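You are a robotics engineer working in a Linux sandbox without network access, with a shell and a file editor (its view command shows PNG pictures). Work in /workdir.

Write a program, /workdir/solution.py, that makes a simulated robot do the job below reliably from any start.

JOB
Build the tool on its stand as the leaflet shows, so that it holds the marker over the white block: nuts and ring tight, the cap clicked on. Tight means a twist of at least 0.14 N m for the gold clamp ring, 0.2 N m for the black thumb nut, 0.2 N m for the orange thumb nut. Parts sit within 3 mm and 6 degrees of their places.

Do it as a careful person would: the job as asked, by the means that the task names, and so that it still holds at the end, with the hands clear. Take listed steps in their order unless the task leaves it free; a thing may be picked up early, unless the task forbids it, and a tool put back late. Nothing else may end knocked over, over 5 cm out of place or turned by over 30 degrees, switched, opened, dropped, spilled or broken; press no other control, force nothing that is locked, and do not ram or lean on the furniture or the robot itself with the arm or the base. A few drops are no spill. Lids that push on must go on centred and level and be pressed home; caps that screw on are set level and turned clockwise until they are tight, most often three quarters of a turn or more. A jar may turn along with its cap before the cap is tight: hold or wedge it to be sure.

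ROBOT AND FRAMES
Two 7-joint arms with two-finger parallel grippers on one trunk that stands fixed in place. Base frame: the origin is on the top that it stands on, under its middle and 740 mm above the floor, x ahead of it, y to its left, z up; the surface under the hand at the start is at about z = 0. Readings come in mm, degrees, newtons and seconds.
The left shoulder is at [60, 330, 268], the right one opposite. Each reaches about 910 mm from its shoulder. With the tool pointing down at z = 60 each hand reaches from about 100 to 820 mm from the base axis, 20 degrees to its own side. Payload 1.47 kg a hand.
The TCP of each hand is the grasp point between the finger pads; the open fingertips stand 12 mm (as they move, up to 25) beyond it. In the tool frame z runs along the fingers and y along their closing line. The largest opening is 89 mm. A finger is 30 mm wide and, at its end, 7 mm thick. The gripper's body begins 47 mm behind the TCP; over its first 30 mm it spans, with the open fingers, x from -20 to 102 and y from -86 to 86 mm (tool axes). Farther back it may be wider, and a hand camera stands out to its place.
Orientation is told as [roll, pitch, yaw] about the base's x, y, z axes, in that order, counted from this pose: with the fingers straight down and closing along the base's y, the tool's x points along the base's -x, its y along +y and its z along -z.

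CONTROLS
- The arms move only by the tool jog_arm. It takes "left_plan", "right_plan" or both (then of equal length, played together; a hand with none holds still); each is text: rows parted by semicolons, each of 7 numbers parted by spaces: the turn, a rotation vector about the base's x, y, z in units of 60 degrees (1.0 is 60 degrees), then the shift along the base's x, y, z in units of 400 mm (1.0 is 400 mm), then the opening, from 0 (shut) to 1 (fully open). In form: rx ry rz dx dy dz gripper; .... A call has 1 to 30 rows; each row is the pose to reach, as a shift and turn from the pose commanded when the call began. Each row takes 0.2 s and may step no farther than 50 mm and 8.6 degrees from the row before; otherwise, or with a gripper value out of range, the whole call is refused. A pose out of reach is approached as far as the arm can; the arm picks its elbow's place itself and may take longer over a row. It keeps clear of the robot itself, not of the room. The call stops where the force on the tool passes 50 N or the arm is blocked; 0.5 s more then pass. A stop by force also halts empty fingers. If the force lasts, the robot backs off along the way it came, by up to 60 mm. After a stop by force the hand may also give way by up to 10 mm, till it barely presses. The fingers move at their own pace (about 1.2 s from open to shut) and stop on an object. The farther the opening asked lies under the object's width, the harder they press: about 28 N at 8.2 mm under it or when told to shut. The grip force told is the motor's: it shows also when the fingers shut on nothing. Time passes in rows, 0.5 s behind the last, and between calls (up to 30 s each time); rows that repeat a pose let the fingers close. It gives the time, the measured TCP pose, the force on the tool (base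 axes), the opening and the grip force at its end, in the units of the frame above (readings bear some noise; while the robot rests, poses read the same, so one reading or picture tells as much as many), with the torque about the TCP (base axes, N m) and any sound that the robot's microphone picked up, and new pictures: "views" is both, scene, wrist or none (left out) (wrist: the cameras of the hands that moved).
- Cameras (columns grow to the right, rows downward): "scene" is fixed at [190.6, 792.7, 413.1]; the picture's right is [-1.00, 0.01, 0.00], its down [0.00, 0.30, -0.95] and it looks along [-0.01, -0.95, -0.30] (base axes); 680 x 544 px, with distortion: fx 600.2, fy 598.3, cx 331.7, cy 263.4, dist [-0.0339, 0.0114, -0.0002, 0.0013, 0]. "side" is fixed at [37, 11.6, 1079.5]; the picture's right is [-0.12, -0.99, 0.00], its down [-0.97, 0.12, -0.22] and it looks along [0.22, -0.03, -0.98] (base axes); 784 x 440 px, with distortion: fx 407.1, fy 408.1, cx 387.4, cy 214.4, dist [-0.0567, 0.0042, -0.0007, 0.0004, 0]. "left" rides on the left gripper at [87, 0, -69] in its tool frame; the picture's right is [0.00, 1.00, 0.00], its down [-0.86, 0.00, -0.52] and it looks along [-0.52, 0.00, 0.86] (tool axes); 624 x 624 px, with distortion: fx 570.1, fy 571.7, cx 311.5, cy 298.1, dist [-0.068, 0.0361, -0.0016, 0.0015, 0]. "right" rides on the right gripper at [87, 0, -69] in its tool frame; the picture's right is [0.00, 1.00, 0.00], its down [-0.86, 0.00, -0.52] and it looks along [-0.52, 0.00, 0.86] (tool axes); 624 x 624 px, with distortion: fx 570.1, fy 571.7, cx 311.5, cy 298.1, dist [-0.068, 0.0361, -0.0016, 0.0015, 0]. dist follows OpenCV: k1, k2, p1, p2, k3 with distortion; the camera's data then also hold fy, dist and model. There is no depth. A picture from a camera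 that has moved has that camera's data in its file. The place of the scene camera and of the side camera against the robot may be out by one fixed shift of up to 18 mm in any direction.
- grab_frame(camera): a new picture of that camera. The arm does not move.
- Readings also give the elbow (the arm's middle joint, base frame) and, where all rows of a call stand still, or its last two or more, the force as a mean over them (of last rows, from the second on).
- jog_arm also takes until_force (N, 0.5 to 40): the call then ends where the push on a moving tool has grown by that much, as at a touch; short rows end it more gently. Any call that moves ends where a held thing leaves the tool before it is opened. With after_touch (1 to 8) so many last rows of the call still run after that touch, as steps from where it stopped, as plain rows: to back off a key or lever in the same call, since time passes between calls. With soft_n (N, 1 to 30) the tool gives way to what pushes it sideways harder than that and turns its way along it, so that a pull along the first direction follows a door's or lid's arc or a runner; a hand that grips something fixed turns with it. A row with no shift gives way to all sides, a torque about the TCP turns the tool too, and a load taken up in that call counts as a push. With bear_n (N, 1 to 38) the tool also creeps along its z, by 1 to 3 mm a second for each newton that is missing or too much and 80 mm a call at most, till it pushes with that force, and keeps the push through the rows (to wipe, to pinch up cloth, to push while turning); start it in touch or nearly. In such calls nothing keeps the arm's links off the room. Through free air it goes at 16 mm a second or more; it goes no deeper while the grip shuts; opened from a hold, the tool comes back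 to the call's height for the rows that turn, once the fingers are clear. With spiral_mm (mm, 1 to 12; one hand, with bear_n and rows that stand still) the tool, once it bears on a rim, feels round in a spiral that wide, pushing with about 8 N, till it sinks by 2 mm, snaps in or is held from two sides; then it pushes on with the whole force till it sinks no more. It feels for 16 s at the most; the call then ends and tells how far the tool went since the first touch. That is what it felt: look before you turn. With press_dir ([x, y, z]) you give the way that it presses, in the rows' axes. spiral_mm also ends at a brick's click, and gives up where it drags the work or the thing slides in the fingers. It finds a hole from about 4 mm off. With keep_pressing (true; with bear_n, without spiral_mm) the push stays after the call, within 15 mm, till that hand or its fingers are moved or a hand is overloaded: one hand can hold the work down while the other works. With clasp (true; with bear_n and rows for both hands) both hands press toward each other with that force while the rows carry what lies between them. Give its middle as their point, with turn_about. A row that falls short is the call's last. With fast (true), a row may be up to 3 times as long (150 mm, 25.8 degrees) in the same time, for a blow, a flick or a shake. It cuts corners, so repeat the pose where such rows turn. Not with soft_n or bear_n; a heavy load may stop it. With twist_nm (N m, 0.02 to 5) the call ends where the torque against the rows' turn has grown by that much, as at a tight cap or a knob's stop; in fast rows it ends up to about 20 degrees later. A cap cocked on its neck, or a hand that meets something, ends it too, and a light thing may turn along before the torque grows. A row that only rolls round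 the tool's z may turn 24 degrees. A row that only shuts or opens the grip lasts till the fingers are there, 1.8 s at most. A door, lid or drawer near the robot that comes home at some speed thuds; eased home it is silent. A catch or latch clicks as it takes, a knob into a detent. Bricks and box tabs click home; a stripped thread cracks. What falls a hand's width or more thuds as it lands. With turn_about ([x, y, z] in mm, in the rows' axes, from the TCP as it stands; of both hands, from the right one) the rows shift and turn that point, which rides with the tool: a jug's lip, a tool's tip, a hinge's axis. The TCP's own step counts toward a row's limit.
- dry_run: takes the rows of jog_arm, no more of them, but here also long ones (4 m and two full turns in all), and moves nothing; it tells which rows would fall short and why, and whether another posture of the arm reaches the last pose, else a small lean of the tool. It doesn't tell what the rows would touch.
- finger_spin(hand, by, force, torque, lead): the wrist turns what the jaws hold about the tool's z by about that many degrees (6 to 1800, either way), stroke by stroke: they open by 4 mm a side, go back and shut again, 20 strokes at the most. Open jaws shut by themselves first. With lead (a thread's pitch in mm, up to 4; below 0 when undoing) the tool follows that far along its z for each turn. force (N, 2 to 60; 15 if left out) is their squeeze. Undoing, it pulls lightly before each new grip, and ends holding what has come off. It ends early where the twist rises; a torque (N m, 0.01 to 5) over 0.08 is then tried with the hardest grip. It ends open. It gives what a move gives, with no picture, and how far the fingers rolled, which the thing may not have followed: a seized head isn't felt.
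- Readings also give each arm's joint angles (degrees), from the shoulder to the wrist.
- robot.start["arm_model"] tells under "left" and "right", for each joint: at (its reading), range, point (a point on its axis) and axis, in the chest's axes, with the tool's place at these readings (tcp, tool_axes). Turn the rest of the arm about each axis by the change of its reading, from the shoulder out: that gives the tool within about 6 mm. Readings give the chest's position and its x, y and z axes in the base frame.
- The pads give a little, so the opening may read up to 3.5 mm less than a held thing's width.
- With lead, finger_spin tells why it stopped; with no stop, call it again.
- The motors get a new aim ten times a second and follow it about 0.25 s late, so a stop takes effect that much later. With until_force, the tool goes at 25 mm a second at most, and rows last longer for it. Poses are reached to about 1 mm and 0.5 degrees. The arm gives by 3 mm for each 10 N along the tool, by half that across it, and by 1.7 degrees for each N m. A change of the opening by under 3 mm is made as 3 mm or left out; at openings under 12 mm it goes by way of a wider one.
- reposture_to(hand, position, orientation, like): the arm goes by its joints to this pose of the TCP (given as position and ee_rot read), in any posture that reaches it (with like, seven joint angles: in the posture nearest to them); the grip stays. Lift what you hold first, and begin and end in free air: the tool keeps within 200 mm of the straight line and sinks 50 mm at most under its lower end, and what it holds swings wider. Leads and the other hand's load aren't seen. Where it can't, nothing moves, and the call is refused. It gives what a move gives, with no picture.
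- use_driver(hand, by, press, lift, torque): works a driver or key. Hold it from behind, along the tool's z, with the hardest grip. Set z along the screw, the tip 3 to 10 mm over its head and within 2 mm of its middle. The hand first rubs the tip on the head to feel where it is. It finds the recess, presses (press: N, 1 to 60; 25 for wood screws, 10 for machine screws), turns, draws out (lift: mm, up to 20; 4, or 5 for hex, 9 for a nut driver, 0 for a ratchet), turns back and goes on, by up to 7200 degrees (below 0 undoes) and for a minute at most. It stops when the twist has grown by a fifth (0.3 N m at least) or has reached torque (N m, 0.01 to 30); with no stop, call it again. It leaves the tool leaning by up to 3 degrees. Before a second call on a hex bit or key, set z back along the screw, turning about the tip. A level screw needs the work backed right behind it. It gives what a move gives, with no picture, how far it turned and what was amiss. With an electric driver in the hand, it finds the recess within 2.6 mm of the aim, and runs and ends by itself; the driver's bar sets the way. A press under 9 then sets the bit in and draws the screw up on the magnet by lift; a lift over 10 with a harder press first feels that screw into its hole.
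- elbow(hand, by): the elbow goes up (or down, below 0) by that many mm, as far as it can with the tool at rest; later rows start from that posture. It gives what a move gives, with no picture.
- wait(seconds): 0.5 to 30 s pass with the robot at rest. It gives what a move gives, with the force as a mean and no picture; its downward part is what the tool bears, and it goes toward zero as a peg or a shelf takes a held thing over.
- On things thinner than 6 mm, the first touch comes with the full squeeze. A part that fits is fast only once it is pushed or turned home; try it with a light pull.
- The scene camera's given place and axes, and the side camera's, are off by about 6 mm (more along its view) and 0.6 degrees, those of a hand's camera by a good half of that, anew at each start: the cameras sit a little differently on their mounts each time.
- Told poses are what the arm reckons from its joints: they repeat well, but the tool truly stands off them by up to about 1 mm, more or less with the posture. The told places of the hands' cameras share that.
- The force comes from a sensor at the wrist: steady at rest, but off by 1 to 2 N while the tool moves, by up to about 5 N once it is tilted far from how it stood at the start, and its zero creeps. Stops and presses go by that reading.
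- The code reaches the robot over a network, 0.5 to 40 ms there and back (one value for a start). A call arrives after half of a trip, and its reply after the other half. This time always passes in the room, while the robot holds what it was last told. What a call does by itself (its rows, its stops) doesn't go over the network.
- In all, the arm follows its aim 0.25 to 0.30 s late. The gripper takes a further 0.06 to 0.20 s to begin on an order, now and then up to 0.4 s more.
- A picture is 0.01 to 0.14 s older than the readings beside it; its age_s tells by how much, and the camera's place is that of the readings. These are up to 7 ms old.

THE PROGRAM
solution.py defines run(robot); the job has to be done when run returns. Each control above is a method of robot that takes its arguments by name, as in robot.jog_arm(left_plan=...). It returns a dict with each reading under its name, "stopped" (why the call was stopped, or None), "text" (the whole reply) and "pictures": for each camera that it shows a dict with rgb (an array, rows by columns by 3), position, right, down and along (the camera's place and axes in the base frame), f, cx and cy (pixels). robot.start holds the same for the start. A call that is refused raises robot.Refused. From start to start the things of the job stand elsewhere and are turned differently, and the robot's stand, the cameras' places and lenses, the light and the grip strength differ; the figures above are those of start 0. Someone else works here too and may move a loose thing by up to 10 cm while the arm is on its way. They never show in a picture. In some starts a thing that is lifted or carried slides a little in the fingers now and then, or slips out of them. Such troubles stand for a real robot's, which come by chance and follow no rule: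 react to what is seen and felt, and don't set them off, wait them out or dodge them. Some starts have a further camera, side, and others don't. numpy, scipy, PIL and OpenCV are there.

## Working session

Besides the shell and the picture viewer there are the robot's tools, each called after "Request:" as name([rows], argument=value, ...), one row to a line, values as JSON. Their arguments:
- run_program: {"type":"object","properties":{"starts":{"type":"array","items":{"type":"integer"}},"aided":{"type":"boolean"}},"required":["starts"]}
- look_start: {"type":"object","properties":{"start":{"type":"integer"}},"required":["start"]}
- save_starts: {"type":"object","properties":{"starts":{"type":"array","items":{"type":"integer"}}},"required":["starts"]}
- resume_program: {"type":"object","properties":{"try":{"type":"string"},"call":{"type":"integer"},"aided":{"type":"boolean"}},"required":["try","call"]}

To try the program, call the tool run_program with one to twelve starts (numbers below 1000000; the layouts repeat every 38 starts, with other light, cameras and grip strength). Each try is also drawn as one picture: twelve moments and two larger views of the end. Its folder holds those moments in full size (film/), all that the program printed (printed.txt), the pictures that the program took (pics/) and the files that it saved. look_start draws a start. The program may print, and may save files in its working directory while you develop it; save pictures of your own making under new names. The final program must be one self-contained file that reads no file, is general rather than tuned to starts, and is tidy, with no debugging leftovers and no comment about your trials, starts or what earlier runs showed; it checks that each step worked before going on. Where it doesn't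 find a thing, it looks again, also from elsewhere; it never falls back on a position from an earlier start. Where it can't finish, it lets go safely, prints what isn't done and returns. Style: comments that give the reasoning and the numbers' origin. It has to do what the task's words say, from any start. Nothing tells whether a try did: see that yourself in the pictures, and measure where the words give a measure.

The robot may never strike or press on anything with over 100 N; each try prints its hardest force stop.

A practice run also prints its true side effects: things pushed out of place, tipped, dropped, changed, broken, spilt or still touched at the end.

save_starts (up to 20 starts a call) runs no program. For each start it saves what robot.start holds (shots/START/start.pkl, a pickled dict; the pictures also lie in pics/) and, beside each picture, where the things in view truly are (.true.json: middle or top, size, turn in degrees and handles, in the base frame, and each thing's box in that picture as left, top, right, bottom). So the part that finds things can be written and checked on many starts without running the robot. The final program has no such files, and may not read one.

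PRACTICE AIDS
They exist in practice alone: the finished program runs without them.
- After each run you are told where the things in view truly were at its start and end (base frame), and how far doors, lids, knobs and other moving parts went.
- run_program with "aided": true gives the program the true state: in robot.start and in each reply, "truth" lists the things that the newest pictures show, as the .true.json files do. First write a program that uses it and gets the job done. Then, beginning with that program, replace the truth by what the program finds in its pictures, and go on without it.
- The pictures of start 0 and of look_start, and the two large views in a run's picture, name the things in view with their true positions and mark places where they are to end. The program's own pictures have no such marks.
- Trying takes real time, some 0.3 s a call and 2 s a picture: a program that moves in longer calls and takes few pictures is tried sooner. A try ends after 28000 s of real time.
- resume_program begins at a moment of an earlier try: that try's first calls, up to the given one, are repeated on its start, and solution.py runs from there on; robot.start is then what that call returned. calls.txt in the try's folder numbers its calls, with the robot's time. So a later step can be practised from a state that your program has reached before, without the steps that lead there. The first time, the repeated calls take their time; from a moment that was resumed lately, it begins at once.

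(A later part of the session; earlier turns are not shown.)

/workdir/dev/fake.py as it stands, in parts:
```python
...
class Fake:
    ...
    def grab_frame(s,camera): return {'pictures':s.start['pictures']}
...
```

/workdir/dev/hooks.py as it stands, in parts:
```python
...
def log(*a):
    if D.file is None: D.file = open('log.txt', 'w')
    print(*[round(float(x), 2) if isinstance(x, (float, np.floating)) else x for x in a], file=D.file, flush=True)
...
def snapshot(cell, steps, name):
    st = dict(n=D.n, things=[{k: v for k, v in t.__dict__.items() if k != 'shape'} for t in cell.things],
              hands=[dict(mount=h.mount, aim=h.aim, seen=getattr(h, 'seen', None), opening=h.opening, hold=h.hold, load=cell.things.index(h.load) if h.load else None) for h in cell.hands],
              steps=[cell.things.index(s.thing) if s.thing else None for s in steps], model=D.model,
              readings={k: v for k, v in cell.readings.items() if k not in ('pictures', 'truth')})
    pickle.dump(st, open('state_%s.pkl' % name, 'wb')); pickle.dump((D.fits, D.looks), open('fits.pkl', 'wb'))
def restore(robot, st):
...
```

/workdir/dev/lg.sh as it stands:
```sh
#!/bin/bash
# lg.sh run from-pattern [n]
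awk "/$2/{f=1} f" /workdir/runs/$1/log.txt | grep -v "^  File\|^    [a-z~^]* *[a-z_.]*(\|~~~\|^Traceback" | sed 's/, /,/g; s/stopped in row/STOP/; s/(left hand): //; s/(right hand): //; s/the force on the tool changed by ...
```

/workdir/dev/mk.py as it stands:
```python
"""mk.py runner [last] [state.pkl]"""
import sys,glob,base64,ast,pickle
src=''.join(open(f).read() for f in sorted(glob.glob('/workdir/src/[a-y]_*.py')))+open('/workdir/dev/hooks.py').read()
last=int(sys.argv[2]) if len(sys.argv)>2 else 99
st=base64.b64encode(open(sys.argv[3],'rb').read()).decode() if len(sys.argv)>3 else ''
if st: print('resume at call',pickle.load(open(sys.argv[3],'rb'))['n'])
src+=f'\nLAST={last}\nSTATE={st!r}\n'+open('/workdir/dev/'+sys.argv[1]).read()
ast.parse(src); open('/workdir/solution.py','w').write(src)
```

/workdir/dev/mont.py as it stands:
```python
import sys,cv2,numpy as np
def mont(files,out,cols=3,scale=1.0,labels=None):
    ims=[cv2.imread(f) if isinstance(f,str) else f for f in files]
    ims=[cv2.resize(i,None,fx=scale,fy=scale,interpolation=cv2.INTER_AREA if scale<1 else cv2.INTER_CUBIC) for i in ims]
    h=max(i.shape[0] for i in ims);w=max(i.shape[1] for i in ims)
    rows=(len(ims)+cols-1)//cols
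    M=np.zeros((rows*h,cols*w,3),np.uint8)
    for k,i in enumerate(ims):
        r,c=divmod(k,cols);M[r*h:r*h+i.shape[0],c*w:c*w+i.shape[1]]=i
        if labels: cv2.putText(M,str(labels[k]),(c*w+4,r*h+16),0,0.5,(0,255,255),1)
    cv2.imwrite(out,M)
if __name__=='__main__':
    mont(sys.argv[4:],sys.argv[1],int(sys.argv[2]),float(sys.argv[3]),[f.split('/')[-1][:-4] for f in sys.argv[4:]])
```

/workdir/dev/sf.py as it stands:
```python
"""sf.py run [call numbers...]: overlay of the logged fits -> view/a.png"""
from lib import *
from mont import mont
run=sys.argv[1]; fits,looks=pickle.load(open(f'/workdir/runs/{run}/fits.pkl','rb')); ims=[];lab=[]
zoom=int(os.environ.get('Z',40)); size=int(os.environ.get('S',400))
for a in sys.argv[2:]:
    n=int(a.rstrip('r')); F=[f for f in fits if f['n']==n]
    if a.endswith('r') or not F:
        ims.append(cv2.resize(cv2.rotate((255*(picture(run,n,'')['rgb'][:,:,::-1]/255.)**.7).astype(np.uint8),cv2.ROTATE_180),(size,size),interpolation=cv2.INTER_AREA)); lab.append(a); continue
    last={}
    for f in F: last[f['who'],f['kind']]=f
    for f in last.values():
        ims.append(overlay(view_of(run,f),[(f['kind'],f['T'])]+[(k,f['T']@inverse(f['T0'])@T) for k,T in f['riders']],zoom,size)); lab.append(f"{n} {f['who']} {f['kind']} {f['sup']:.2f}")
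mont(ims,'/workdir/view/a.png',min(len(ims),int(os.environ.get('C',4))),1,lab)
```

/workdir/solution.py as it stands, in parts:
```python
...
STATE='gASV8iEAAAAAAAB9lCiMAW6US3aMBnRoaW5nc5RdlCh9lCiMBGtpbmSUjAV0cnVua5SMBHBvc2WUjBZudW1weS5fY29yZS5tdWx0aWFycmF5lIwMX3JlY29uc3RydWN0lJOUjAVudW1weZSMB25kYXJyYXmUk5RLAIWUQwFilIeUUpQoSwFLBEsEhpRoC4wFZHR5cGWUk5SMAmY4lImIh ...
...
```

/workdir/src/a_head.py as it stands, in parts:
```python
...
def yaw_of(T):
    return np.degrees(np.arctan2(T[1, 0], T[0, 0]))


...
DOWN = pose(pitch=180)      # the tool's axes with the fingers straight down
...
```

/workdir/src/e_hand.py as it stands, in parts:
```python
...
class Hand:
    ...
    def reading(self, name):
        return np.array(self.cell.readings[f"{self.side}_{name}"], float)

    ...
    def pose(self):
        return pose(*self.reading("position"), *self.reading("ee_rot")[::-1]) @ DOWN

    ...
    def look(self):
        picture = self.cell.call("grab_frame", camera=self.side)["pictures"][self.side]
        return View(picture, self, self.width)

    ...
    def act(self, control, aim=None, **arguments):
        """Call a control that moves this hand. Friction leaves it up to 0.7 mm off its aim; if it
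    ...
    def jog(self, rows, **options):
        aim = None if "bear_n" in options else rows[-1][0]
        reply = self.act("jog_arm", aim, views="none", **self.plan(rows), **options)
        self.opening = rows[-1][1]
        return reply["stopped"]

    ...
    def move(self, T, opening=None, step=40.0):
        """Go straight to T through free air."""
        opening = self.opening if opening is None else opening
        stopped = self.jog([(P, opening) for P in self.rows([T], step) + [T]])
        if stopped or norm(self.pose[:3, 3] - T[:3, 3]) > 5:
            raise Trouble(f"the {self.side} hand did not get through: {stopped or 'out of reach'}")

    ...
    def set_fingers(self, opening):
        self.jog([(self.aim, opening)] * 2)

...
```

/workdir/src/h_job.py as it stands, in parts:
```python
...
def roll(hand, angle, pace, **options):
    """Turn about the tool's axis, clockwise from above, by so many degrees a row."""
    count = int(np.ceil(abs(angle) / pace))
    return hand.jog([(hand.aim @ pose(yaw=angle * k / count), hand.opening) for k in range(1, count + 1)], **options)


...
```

```bash
cd /workdir; L=runs/013_start0/log.txt; dev/lg.sh 013_start0 "STEP 4" 400 > /tmp/l.txt; sed -n '9,19p' /tmp/l.txt; echo ...; awk '/^swing/{c=9} c&&c--' /tmp/l.txt; echo ...; grep -B4 -A6 "^turned" /tmp/l.txt; echo; W=260 dev/lg.sh 013_start0 "STEP 7" 24
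```

```text
  #124 look left
    fit take body sup 0.70 d [0.48 0.09 0.  ] [0.   0.   0.31]
    fit take body sup 0.72 d [ 0.04 -0.29 -0.22] [ 0.15 -0.08  0.24]
  #125 t239/155 jog l 6  [296.3,270.5,162.0] [-0.1,-0.1,-88.8] F [0.3,-0.1,-1.6] M [0.08,0.04,0.0] w 17.9 28.2
  #126 t242/158 rep l 1  [291.1,-52.3,194.9] [-0.2,0.1,89.9] F [0.4,-0.1,-1.6] M [-0.03,0.05,0.0] w 17.9 28.8
  #127 look left
    fit measure_hold body sup 0.79 d [ 0.74 -0.39 -1.23] [-0.26 -0.7   0.13]
    fit measure_work stand sup 1.00 d [ 0.13  0.95 -0.  ] [-0.    0.    0.09]
  #128 t243/160 jog l 2  [291.2,-50.1,157.1] [-0.1,0.6,89.9] F [0.3,0.1,-1.6] M [-0.05,0.04,0.0] w 17.9 28.1
  #129 t245/162 jog l 14 {'until_force': 6} [290.9,-51.0,155.4] [-0.2,0.4,89.9] F [-0.2,-0.7,-1.0] M [0.0,0.05,0.04] w 17.9 28.3 STOP 7 force
height 21.57 True
...
swing -180 95 90.0
  #148 t290/209 jog l 13  [290.7,50.7,142.4] [0.1,0.4,149.6] F [0.5,-0.1,0.1] M [0.02,0.07,0.0] w 25.2 28.5
  #149 t293/211 jog l 7 {'until_force': 4} [290.4,50.4,139.3] [0.1,0.4,149.6] F [0.4,-0.7,0.4] M [0.05,0.08,0.01] w 25.2 28.2 STOP 7 force
touch 6.17
  #150 t296/215 jog l 15 {'bear_n': 5} [289.9,50.9,138.4] [-0.4,-0.2,-30.1] F [-3.3,0.5,3.4] M [0.07,0.03,0.01] w 25.2 28.4
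after 5.27
  #151 t298/218 jog l 6 {'until_force': 4} [289.9,50.9,138.4] [-0.4,-0.2,-30.0] F [-0.1,-0.6,-0.1] M [0.08,0.07,-0.01] w 25.2 28.1 STOP 6 force
pull 5.27
  #152 t299/219 jog l 2  [289.9,50.9,138.4] [-0.4,-0.1,-30.0] F [-2.0,-1.3,-1.6] M [0.05,0.06,0.01] w 25.2 27.8
swing -20 20 20.0
  #196 t404/321 jog l 4  [290.6,-3.4,142.2] [0.2,0.1,110.0] F [0.1,0.0,0.3] M [0.01,0.01,0.0] w 26.0 27.6
  #197 t406/322 jog l 6 {'until_force': 4} [289.9,-4.5,139.0] [0.2,0.1,110.0] F [-0.3,-0.1,0.4] M [-0.01,0.02,-0.02] w 26.0 28.2 STOP 5 force
touch 6.04
  #198 t407/323 jog l 4 {'bear_n': 5} [290.1,-4.4,138.9] [0.2,0.3,70.2] F [-1.3,-0.7,3.8] M [0.04,0.06,0.02] w 26.0 27.9
after 5.94
  #199 t409/324 jog l 6 {'until_force': 4} [290.1,-4.4,138.9] [0.3,0.3,70.2] F [0.3,-1.0,0.6] M [-0.02,0.08,-0.02] w 26.0 27.8 STOP 6 force
pull 5.94
  #200 t410/325 jog l 2  [290.1,-4.4,138.9] [0.3,0.4,70.1] F [1.2,-4.0,-2.4] M [-0.05,0.08,-0.01] w 26.0 27.5
...
  #173 t370/284 jog l 11  [290.7,50.2,133.5] [0.4,0.2,149.9] F [0.0,-1.1,0.2] M [0.0,0.06,0.0] w 25.2 27.8
  #174 t376/292 jog l 23 {'twist_nm': 0.1} [289.8,50.6,133.0] [-0.3,-0.1,-30.3] F [-3.6,-1.8,0.2] M [0.02,0.03,0.01] w 25.2 28.1
  #175 t380/296 jog l 11  [290.6,50.2,133.0] [0.5,0.1,149.9] F [0.0,0.6,0.7] M [0.02,-0.01,0.03] w 25.2 27.6
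  #176 t381/297 jog l 23 {'twist_nm': 0.1} [290.6,50.2,133.0] [0.5,0.1,145.2] F [-0.1,0.7,0.5] M [-0.01,0.04,0.0] w 25.2 27.2 STOP 3 the torque grew by the amount asked; the commanded pose i
turned 2160
  #177 t382/299 jog l 3  [290.6,50.2,133.0] [0.4,0.1,142.3] F [0.3,-0.2,0.1] M [0.07,0.01,0.12] w 25.2 28.4
  #178 t384/300 jog l 3  [290.6,50.1,133.0] [0.4,0.1,139.4] F [0.2,0.5,0.8] M [0.07,0.0,0.16] w 25.2 28.3
  #179 t385/302 jog l 3  [290.6,50.1,132.9] [0.3,0.1,136.6] F [0.1,-0.2,0.3] M [0.04,-0.03,0.13] w 25.2 27.9
  #180 t386/303 jog l 3  [290.6,50.1,132.9] [0.3,0.0,133.6] F [0.0,-0.1,0.6] M [0.13,-0.06,0.16] w 25.2 28.1
  #181 t387/305 jog l 3  [290.6,50.1,132.9] [0.3,0.0,130.6] F [0.0,-0.4,0.2] M [-0.01,0.01,0.1] w 25.2 28.0
  #182 t388/307 jog l 3  [290.6,50.1,132.9] [0.5,0.2,127.7] F [0.3,-0.5,0.2] M [-0.05,0.1,0.21] w 25.2 27.6
--
  #305 t616/492 jog l 5  [290.2,-4.1,134.3] [0.3,0.1,110.1] F [-2.0,-0.8,0.7] M [-0.01,0.04,0.01] w 25.2 27.8
  #306 t618/494 jog l 5 {'twist_nm': 0.1} [290.6,-4.0,134.2] [0.2,0.5,70.1] F [0.5,-0.1,0.3] M [0.03,0.06,0.02] w 25.2 27.8
  #307 t620/496 jog l 5  [290.2,-4.0,134.4] [0.3,0.1,109.8] F [-1.3,-0.1,0.5] M [0.0,0.07,0.0] w 26.0 27.6
  #308 t621/497 jog l 5 {'twist_nm': 0.1} [290.2,-4.0,134.4] [0.2,0.1,103.0] F [0.1,0.1,0.4] M [-0.04,0.09,-0.1] w 26.0 28.4 STOP 3 the torque grew by the amount asked; the commanded pose is
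turned 2160
  #309 t622/499 jog l 3  [290.3,-4.0,134.4] [0.2,0.1,100.5] F [0.6,0.2,0.7] M [-0.03,0.16,0.11] w 26.0 27.8
  #310 t624/500 jog l 3  [290.3,-4.0,134.4] [0.2,0.1,97.7] F [0.4,-0.2,0.3] M [0.05,0.04,0.05] w 26.0 27.8
  #311 t625/501 jog l 3  [290.3,-3.9,134.4] [0.2,0.1,94.5] F [0.5,0.2,0.4] M [-0.02,0.01,0.15] w 25.5 27.2
  #312 t626/503 jog l 3  [290.4,-3.8,134.3] [0.2,0.1,91.6] F [0.0,-0.1,0.3] M [0.01,-0.08,0.05] w 25.5 28.1
  #313 t627/504 jog l 3  [290.4,-3.8,134.3] [0.1,0.0,88.5] F [-0.1,0.7,1.1] M [-0.01,0.02,0.01] w 25.5 27.8
  #314 t628/505 jog l 3  [290.4,-3.7,134.3] [0.1,0.0,85.5] F [0.2,0.5,1.0] M [-0.01,0.03,0.13] w 25.2 28.0

STEP 7 rod at call 317
plan rod left 0.51 
  #318 t635/513 jog l 2  [289.7,-4.0,200.1] [0.1,0.0,85.5] F [0.4,0.0,0.4] M [0.02,0.06,0.0] w 22.4 0.1
  #319 t636/514 jog l 2  [289.3,-4.4,240.0] [0.1,0.1,85.5] F [0.2,0.0,0.2] M [0.02,0.03,-0.01] w 22.4 0.1
  #320 t639/515 rep l 1  [375.9,-132.8,288.0] [5.3,-4.8,176.3] F [0.3,0.0,0.4] M [0.02,0.03,-0.01] w 22.4 0.2
  #321 t641/517 rep l 1  [429.8,-229.1,240.6] [-0.1,0.0,-91.0] F [0.3,-0.1,0.2] M [0.02,0.04,0.0] w 22.4 0.1
  #322 t642/518 jog l 2  [429.6,-228.7,213.0] [-0.2,0.0,-91.1] F [0.1,-0.1,0.1] M [0.02,0.02,-0.01] w 22.4 0.1
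  #323 look left
    fit relocate rack sup 0.96 d [-0.73  0.21  0.  ] [-0.  0. -0.]
    fit relocate rod sup 0.44 d [-3.54 -0.55  0.  ] [-1.89  5.82  0.9 ]
  #324 t644/519 jog l 4  [432.7,-226.4,126.2] [-5.8,-2.0,-91.1] F [0.2,-0.1,0.4] M [0.02,0.02,0.0] w 22.4 0.2
  #325 t646/521 jog l 8 {'until_force': 8} [429.9,-227.6,98.5] [-5.7,-2.0,-91.1] F [0.1,0.1,0.3] M [0.0,0.01,0.0] w 22.4 0.0
  #326 t648/522 jog l 2  [430.2,-227.6,98.6] [-5.5,-2.0,-91.1] F [1.4,0.2,0.4] M [0.03,-0.08,0.01] w 5.9 26.9
  #327 look left
    fit take rod sup 0.50 d [-0.11 -0.46  0.  ] [ 0.2  -0.75  0.  ]
    fit take rod sup 0.51 d [-0.14 -0.04  0.09] [-0.08  0.01  0.  ]
  #328 t649/525 jog l 6  [441.7,-223.9,212.2] [-5.7,-2.0,-91.1] F [0.2,-0.2,0.1] M [0.04,0.03,-0.01] w 5.9 27.2
  #329 t651/527 rep l 1  [433.1,-219.0,220.0] [-5.2,-2.1,-107.9] F [0.2,-0.1,0.2] M [0.03,0.02,0.0] w 0.0 19.7 heard: thud,thud stopped the held thing left the tool; the commanded pose is now the measured one
    seat = bring(hand,step,pick.width)
    raise Trouble(f"the {self.side} arm was stopped: {reply['stopped']}")
<run_path>.Trouble: the left arm was stopped: stopped the held thing left the tool; the commanded pose is now the measured one

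left [-0.95 -1.86  3.43] [0.09 0.04 0.05]
right [ 0.26  1.31 -0.97] [ 0.38  0.3  -0.27]
```

```bash
cd /workdir; S=600 C=3 Z=60 python dev/sf.py 013_start0 323 327; W=260 dev/lg.sh 013_start0 "#129" 12
```

```text
  #129 t245/162 jog l 14 {'until_force': 6} [290.9,-51.0,155.4] [-0.2,0.4,89.9] F [-0.2,-0.7,-1.0] M [0.0,0.05,0.04] w 17.9 28.3 STOP 7 force
height 21.57 True
  #130 t264/183 jog l 2 {'bear_n': 10,'spiral_mm': 4} [288.7,-53.2,131.9] [0.2,0.9,87.7] F [-5.2,-7.0,4.9] M [0.05,0.3,0.85] w 18.5 28.1 the left tool went since the first touch: [-2.3,-1.6,-2.4]
  #131 t266/185 jog l 2  [288.8,-52.9,132.1] [0.3,1.1,88.4] F [0.3,-0.1,0.0] M [0.02,0.03,0.0] w 25.5 0.0
  #132 t268/186 jog l 5  [290.5,-50.0,208.8] [-0.2,0.7,86.4] F [0.4,-0.2,-0.2] M [0.02,0.06,0.0] w 25.5 0.0
  #133 look left
    fit measure_work stand sup 0.54 d [ 0.05 -0.44 -0.  ] [-0.   -0.   -0.14]
    fit do_step body sup 0.43 d [-0.67 -1.81  2.5 ] [-0.26  0.83 -0.66]
STEP 5 black nut at call 133
plan black nut left 0.56 
  #134 t271/191 jog l 3  [290.4,-49.7,266.4] [-0.2,0.7,86.4] F [0.3,-0.1,-0.1] M [0.03,0.04,0.0] w 25.5 0.1
  #135 t272/191 jog l 2  [290.4,-49.7,266.3] [-0.2,0.7,86.4] F [0.3,-0.1,-0.1] M [0.02,0.05,0.0] w 41.7 0.0
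```

View /workdir/view/a.png

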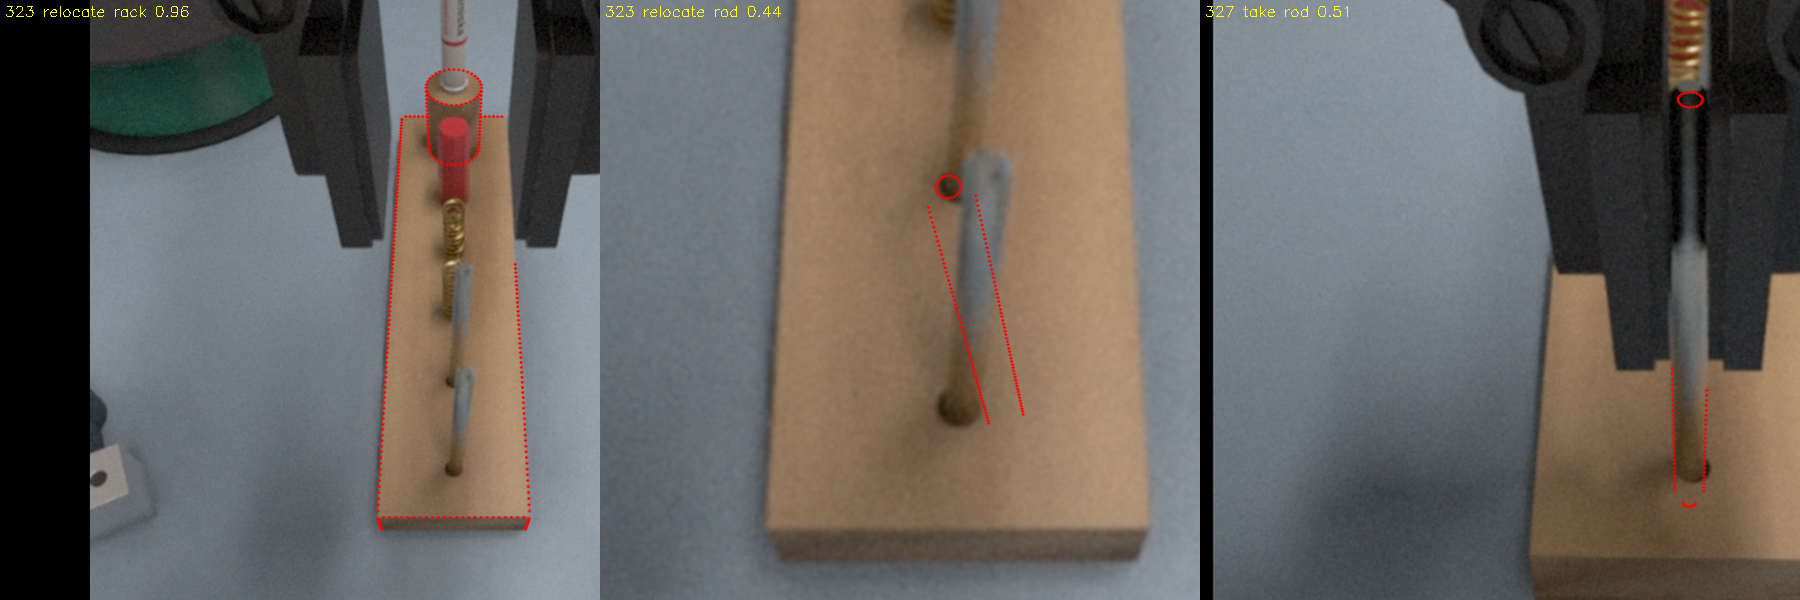

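```bash
cd /workdir; S=520 C=3 Z=30 python dev/sf.py 013_start0 124 127 133; dev/lg.sh 013_start0 "STEP 4" 8
```

```text
STEP 4 body at call 118
plan body left 1.22 
  #119 t229/148 rep l 1  [297.9,270.5,162.8] [0.0,-0.2,-88.6] F [0.3,-0.1,0.2] M [0.01,0.04,0.0] w 32.5 0.0
  #120 look left
    fit relocate body sup 0.85 d [-0.57  0.11  0.  ] [-0.  0.  0.]
  #121 t230/149 jog l 2  [296.9,270.3,136.1] [-0.1,-0.2,-88.8] F [0.3,-0.1,0.2] M [0.02,0.05,0.0] w 32.5 0.1
  #122 t235/152 jog l 23 {'until_force': 8} [296.5,270.1,47.5] [-0.1,-0.2,-88.8] F [0.3,-0.1,0.1] M [0.02,0.04,0.0] w 32.5 0.1
  #123 t237/153 jog l 2  [296.4,270.1,47.4] [-0.1,-0.1,-88.8] F [-0.8,0.1,1.9] M [-0.29,0.08,-0.11] w 17.9 28.1
```

View /workdir/view/a.png

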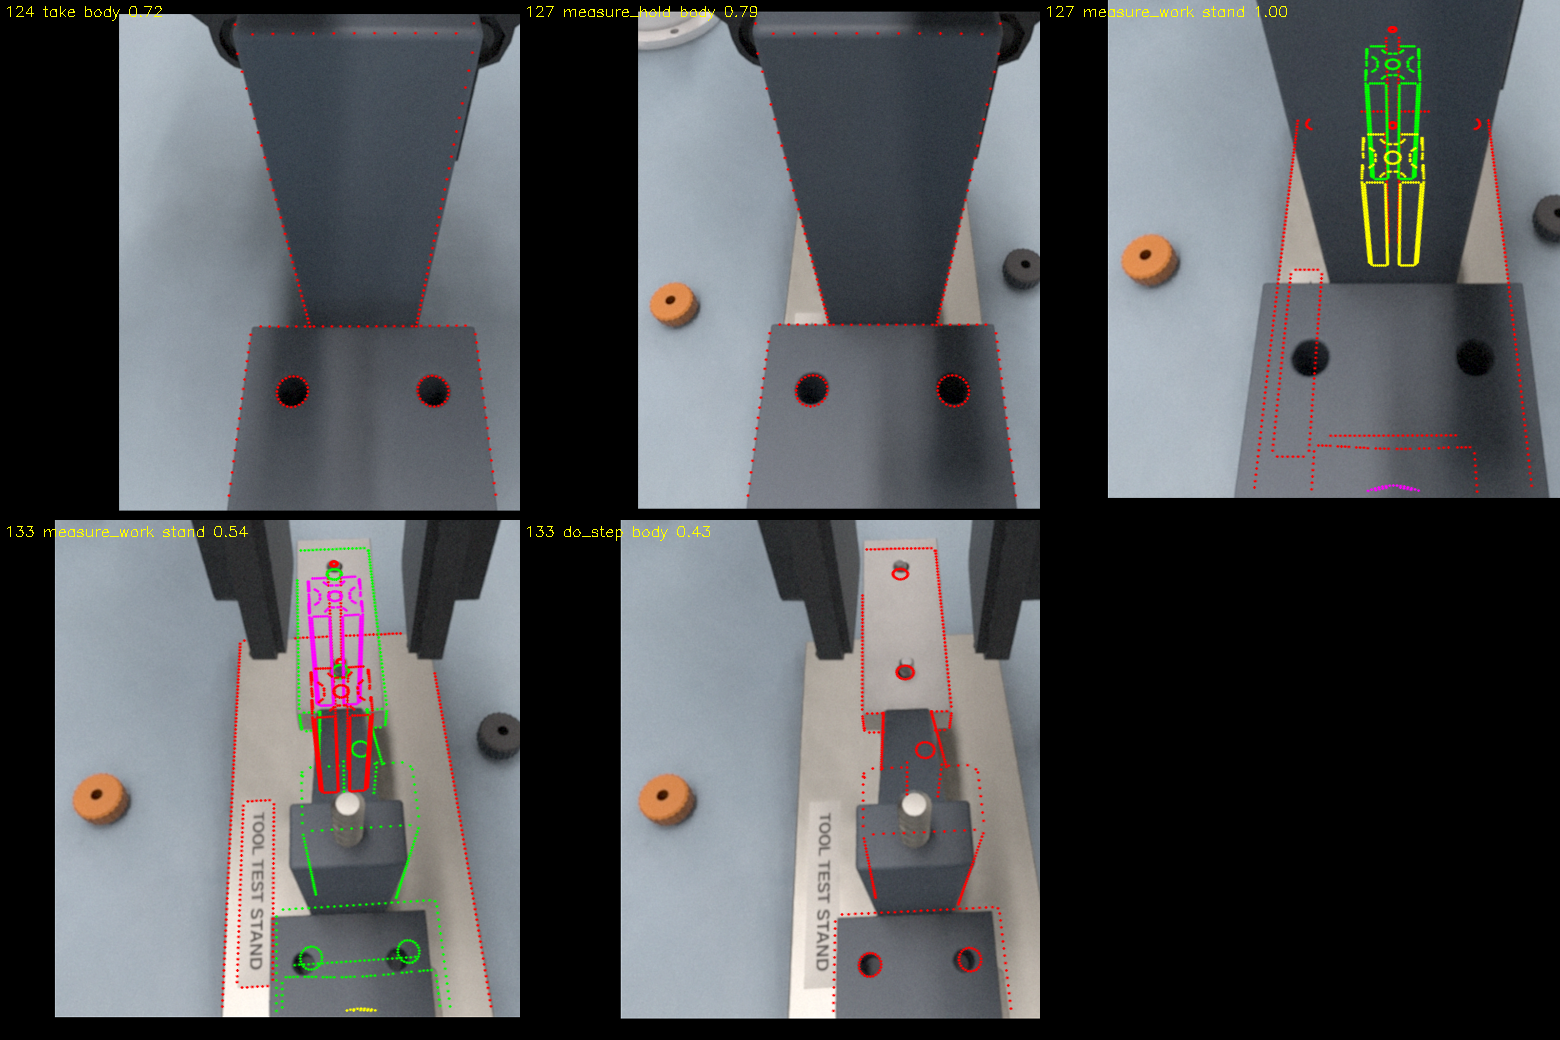

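```bash
cd /workdir; cat > dev/e5.py <<'E'

def run(robot):
    cell, steps = restore(robot, pickle.loads(base64.b64decode(STATE))); h=cell.hands[0]; h.aim=h.pose; h.opening=0
    try:
        for k in range(7):
            h.jog([(h.aim@pose(yaw=min(2*j,8)),0) for j in range(1,12)])
        h.look()
        roll(h,30,1,twist_nm=0.2)
        h.jog([(h.aim,34)]*3); h.move(h.aim@pose(yaw=-60)); h.set_fingers(0)
        roll(h,30,1,twist_nm=0.3); roll(h,30,1,twist_nm=0.4)
        h.jog([(h.aim,34)]*3); h.move(h.aim@pose(yaw=-40))
        h.act('finger_spin',hand=h.side,by=30,force=15,torque=0.3,lead=1.0)
        h.act('finger_spin',hand=h.side,by=30,force=15,torque=0.5,lead=1.0)
    except Exception as e: log(traceback.format_exc())
    snapshot(cell,steps,'end')
E
python dev/mk.py e5.py 0 runs/013_start0/state_5.pkl
```

```text
resume at call 133
```

Request:
resume_program(try="013_start0", call=176)

```text
start 0: the program ran to its end; ended at 432 s after 18 calls; force stops 0; side effects: none; picture: runs/014_start0/film.png
truly, at the start (base frame, mm): block mount middle [251.0, -329.0, 17.0], turned -27.0 degrees; white sample block middle [76.0, -109.0, 21.0], turned 161.0 degrees; profile post middle [388.0, 150.0, 38.0], turned -132.0 degrees; profile post middle [155.0, 217.0, 38.0], turned 3.0 degrees; tool body middle [297.0, 252.0, 54.0], turned 91.0 degrees; guide rod middle [426.0, -237.0, 52.0], turned -91.0 degrees; coil spring middle [426.0, -311.0, 37.0], turned -91.0 degrees; guide rod middle [425.0, -277.0, 52.0], turned -91.0 degrees; coil spring middle [425.0, -346.0, 37.0], turned -91.0 degrees; marker carriage middle [590.0, -248.0, 18.0], turned -66.0 degrees; green spring plate middle [242.0, -509.0, 6.0], turned -84.0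 degrees; tracing marker middle [424.0, -421.0, 84.0], turned -91.0 degrees; black thumb nut middle [381.0, 13.0, 8.0], turned 177.0 degrees; black thumb nut middle [397.0, -104.0, 8.0], turned -133.0 degrees; orange thumb nut middle [159.0, -12.0, 8.0], turned 122.0 degrees; gold clamp ring middle [151.0, -204.0, 8.0], turned 133.0 degrees
truly, at the end (base frame, mm): block mount middle [290.0, -150.0, 29.0], turned -90.0 degrees; white sample block middle [291.0, -149.0, 57.0], turned -90.0 degrees; profile post middle [290.0, 50.0, 49.0], turned -90.0 degrees; profile post middle [290.0, -5.0, 49.0], turned -1.0 degrees; tool body middle [289.0, -34.0, 141.0], turned -91.0 degrees; guide rod middle [426.0, -237.0, 52.0], turned -91.0 degrees; coil spring middle [426.0, -311.0, 37.0], turned -91.0 degrees; guide rod middle [425.0, -277.0, 52.0], turned -91.0 degrees; coil spring middle [425.0, -346.0, 37.0], turned -91.0 degrees; marker carriage middle [590.0, -248.0, 18.0], turned -66.0 degrees; green spring plate middle [242.0, -509.0, 6.0], turned -84.0 degrees; tracing marker middle [424.0, -421.0, 84.0], turned -91.0 degrees; black thumb nut middle [381.0, 13.0, 8.0], turned 177.0 degrees; black thumb nut middle [290.0, 50.0, 108.0], turned -174.0 degrees; orange thumb nut middle [159.0, -12.0, 8.0], turned 122.0 degrees; gold clamp ring middle [151.0, -204.0, 8.0], turned 133.0 degrees
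```

```bash
cd /workdir; W=260 dev/lg.sh 014_start0 "" 24 | sed 's/the commanded pose.*//'
```

```text
  #134 t383/145 jog l 11  [290.4,50.5,131.9] [0.6,-0.1,133.6] F [0.1,0.0,0.6] M [0.04,0.0,0.03] w 25.2 27.7
  #135 t386/148 jog l 11  [290.4,50.6,131.9] [0.7,0.2,125.6] F [0.1,0.3,0.1] M [0.04,0.0,0.09] w 25.2 27.7
  #136 t388/152 jog l 11  [290.4,50.5,131.9] [0.6,0.2,117.5] F [0.5,0.0,0.1] M [0.01,0.12,0.22] w 25.2 27.9
  #137 t391/155 jog l 11  [290.3,50.6,131.9] [0.5,0.2,109.7] F [-0.6,0.3,0.6] M [-0.04,0.03,0.04] w 25.5 28.0
  #138 t394/158 jog l 11  [290.2,50.7,131.8] [0.4,0.2,101.8] F [0.2,0.2,0.3] M [0.02,-0.08,0.09] w 26.0 27.9
  #139 t397/161 jog l 11  [290.2,50.7,131.8] [0.3,0.4,93.8] F [-0.1,-0.2,0.1] M [0.1,-0.13,0.0] w 26.0 27.7
  #140 t399/164 jog l 11  [290.2,50.8,131.8] [0.2,0.4,85.6] F [-0.8,1.2,1.4] M [-0.05,-0.07,-0.13] w 25.2 27.5
  #141 look left
  #142 t401/167 jog l 30 {'twist_nm': 0.2} [290.3,50.9,131.8] [0.1,0.4,83.5] F [1.1,0.1,0.1] M [0.07,0.07,0.01] w 25.2 28.1 STOP 3 the torque grew by the amount asked; 
  #143 t402/167 jog l 3  [290.2,50.9,131.7] [0.2,0.4,83.5] F [0.2,0.2,0.1] M [-0.03,0.03,0.0] w 34.4 0.1
  #144 t404/169 jog l 9  [290.2,50.4,131.3] [0.6,0.2,143.7] F [0.2,0.0,0.4] M [0.0,0.02,-0.01] w 34.4 0.0
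  #145 t406/170 jog l 2  [290.2,50.4,131.2] [0.5,0.1,143.7] F [0.3,0.6,0.7] M [0.06,-0.06,0.06] w 25.2 28.1
  #146 t408/174 jog l 30 {'twist_nm': 0.3} [290.4,50.2,131.2] [0.4,0.1,139.4] F [0.2,-0.2,0.5] M [-0.01,0.03,-0.05] w 25.2 27.9 STOP 6 the torque grew by the amount asked; 
  #147 t410/176 jog l 30 {'twist_nm': 0.4} [290.5,50.1,131.2] [0.4,0.1,137.0] F [0.0,-0.1,0.7] M [-0.01,0.02,-0.07] w 25.5 27.5 STOP 4 the torque grew by the amount asked; 
  #148 t412/177 jog l 3  [290.5,50.2,131.2] [0.4,0.1,137.0] F [0.3,0.2,0.3] M [-0.03,0.04,-0.01] w 34.4 0.2
  #149 t414/178 jog l 7  [290.5,50.0,131.0] [0.5,-0.4,177.0] F [0.2,0.1,0.4] M [-0.01,0.02,0.0] w 34.4 0.2
  #150 t426/190 fin l 1 {'by': 30,'force': 15,'torque': 0.3,'lead': 1.0} [291.0,50.2,130.7] [0.2,-0.1,168.6] F [0.1,0.2,0.3] M [-0.02,0.01,-0.01] w 38.4 0.1 fingers rolled: 1.0 strokes: 2 stopped: the twist at the wrist rose to the torque asked for
  #151 t432/197 fin l 1 {'by': 30,'force': 15,'torque': 0.5,'lead': 1.0} [290.9,49.7,130.5] [0.2,-0.1,138.7] F [0.4,0.0,0.3] M [0.01,0.05,0.0] w 38.4 0.1 fingers rolled: 30.0 strokes: 1
```

```bash
cd /workdir; cat > dev/e5.py <<'E'

def run(robot):
    cell, steps = restore(robot, pickle.loads(base64.b64decode(STATE))); h=cell.hands[0]; h.aim=h.pose; h.opening=0
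    def tr(tag):
        r=robot.grab_frame(camera='left'); t=r['truth']; t=t['things'] if isinstance(t,dict) else t
        n=[x for x in t if 'black' in x['name'] and x['centre'][2]>50]
        print(tag,'hand',round(yaw_of(h.pose@DOWN),1),'w',h.width,'nut',[(x['yaw'],x['centre'][2]) for x in n],'M',h.reading('torque')[2])
        return n
    try:
        print(tr('start'))
        for tau in (.15,.15,.2,.2,.25,.25,.3,.3,.3,.35,.35,.4,.4,.5,.5):
            s=roll(h,20,1,twist_nm=tau); tr((tau,bool(s)))
        for tau in (.1,.15,.2,.25,.3,.35,.4,.5):
            s=roll(h,-15,1,twist_nm=tau); tr((-tau,bool(s)))
    except Exception as e: print(traceback.format_exc())
E
python dev/mk.py e5.py 0 runs/013_start0/state_5.pkl
```

```text
resume at call 133
```

Request:
resume_program(try="013_start0", call=176, aided=true)

```text
start 0: the program ran to its end; ended at 435 s after 47 calls; force stops 0; side effects: ts nut is still touched; picture: runs/015_start0/film.png
truly, at the start (base frame, mm): block mount middle [251.0, -329.0, 17.0], turned -27.0 degrees; white sample block middle [76.0, -109.0, 21.0], turned 161.0 degrees; profile post middle [388.0, 150.0, 38.0], turned -132.0 degrees; profile post middle [155.0, 217.0, 38.0], turned 3.0 degrees; tool body middle [297.0, 252.0, 54.0], turned 91.0 degrees; guide rod middle [426.0, -237.0, 52.0], turned -91.0 degrees; coil spring middle [426.0, -311.0, 37.0], turned -91.0 degrees; guide rod middle [425.0, -277.0, 52.0], turned -91.0 degrees; coil spring middle [425.0, -346.0, 37.0], turned -91.0 degrees; marker carriage middle [590.0, -248.0, 18.0], turned -66.0 degrees; green spring plate middle [242.0, -509.0, 6.0], turned -84.0 degrees; tracing marker middle [424.0, -421.0, 84.0], turned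 -91.0 degrees; black thumb nut middle [381.0, 13.0, 8.0], turned 177.0 degrees; black thumb nut middle [397.0, -104.0, 8.0], turned -133.0 degrees; orange thumb nut middle [159.0, -12.0, 8.0], turned 122.0 degrees; gold clamp ring middle [151.0, -204.0, 8.0], turned 133.0 degrees
truly, at the end (base frame, mm): block mount middle [290.0, -150.0, 29.0], turned -90.0 degrees; white sample block middle [291.0, -149.0, 57.0], turned -90.0 degrees; profile post middle [290.0, 50.0, 50.0], turned -90.0 degrees; profile post middle [290.0, -5.0, 50.0], turned -1.0 degrees; tool body middle [289.0, -34.0, 141.0], turned -91.0 degrees; guide rod middle [426.0, -237.0, 52.0], turned -91.0 degrees; coil spring middle [426.0, -311.0, 37.0], turned -91.0 degrees; guide rod middle [425.0, -277.0, 52.0], turned -91.0 degrees; coil spring middle [425.0, -346.0, 37.0], turned -91.0 degrees; marker carriage middle [590.0, -248.0, 18.0], turned -66.0 degrees; green spring plate middle [242.0, -509.0, 6.0], turned -84.0 degrees; tracing marker middle [424.0, -421.0, 84.0], turned -91.0 degrees; black thumb nut middle [381.0, 13.0, 8.0], turned 177.0 degrees; black thumb nut middle [290.0, 50.0, 108.0], turned -130.0 degrees; orange thumb nut middle [159.0, -12.0, 8.0], turned 122.0 degrees; gold clamp ring middle [151.0, -204.0, 8.0], turned 133.0 degrees
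start hand 141.5 w 25.2 nut [(-144.0, 108.0)] M -0.05
[{'name': 'black thumb nut', 'centre': [290.0, 50.0, 108.0], 'size': [26.0, 26.0, 15.0], 'yaw': -144.0, 'tilt': 0, 'foot_top_z': [101.0, 116.0]}]
(0.15, True) hand 136.8 w 25.2 nut [(-148.0, 108.0)] M -0.11
(0.15, True) hand 136.1 w 25.2 nut [(-149.0, 108.0)] M -0.14
(0.2, True) hand 130.5 w 25.2 nut [(-154.0, 108.0)] M 0.1
(0.2, True) hand 129.7 w 25.2 nut [(-155.0, 108.0)] M -0.07
(0.25, True) hand 125.7 w 25.2 nut [(-159.0, 108.0)] M -0.2
(0.25, True) hand 124.7 w 25.2 nut [(-160.0, 108.0)] M -0.07
(0.3, True) hand 121.0 w 25.2 nut [(-163.0, 108.0)] M -0.11
(0.3, True) hand 116.5 w 25.2 nut [(-166.0, 108.0)] M -0.11
(0.3, True) hand 116.2 w 25.2 nut [(-167.0, 108.0)] M -0.09
(0.35, True) hand 115.1 w 25.2 nut [(-167.0, 108.0)] M -0.01
(0.35, True) hand 114.4 w 25.2 nut [(-168.0, 108.0)] M -0.09
(0.4, True) hand 110.1 w 25.5 nut [(-171.0, 108.0)] M 0.12
(0.4, True) hand 109.2 w 25.5 nut [(-171.0, 108.0)] M 0.03
(0.5, False) hand 89.8 w 25.5 nut [(-173.0, 108.0)] M 0.05
(0.5, False) hand 69.8 w 26.0 nut [(-174.0, 108.0)] M 0.21
(-0.1, True) hand 70.1 w 26.0 nut [(-174.0, 108.0)] M 0.26
(-0.15, True) hand 70.6 w 26.0 nut [(-174.0, 108.0)] M 0.02
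(-0.2, True) hand 81.5 w 25.2 nut [(-174.0, 108.0)] M 0.06
(-0.25, True) hand 83.1 w 25.2 nut [(-173.0, 108.0)] M 0.08
(-0.3, True) hand 83.8 w 25.2 nut [(-173.0, 108.0)] M 0.06
(-0.35, False) hand 98.3 w 25.5 nut [(-160.0, 108.0)] M -0.07
(-0.4, False) hand 113.7 w 25.5 nut [(-145.0, 108.0)] M -0.02
(-0.5, False) hand 128.5 w 25.2 nut [(-130.0, 108.0)] M 0.0
```

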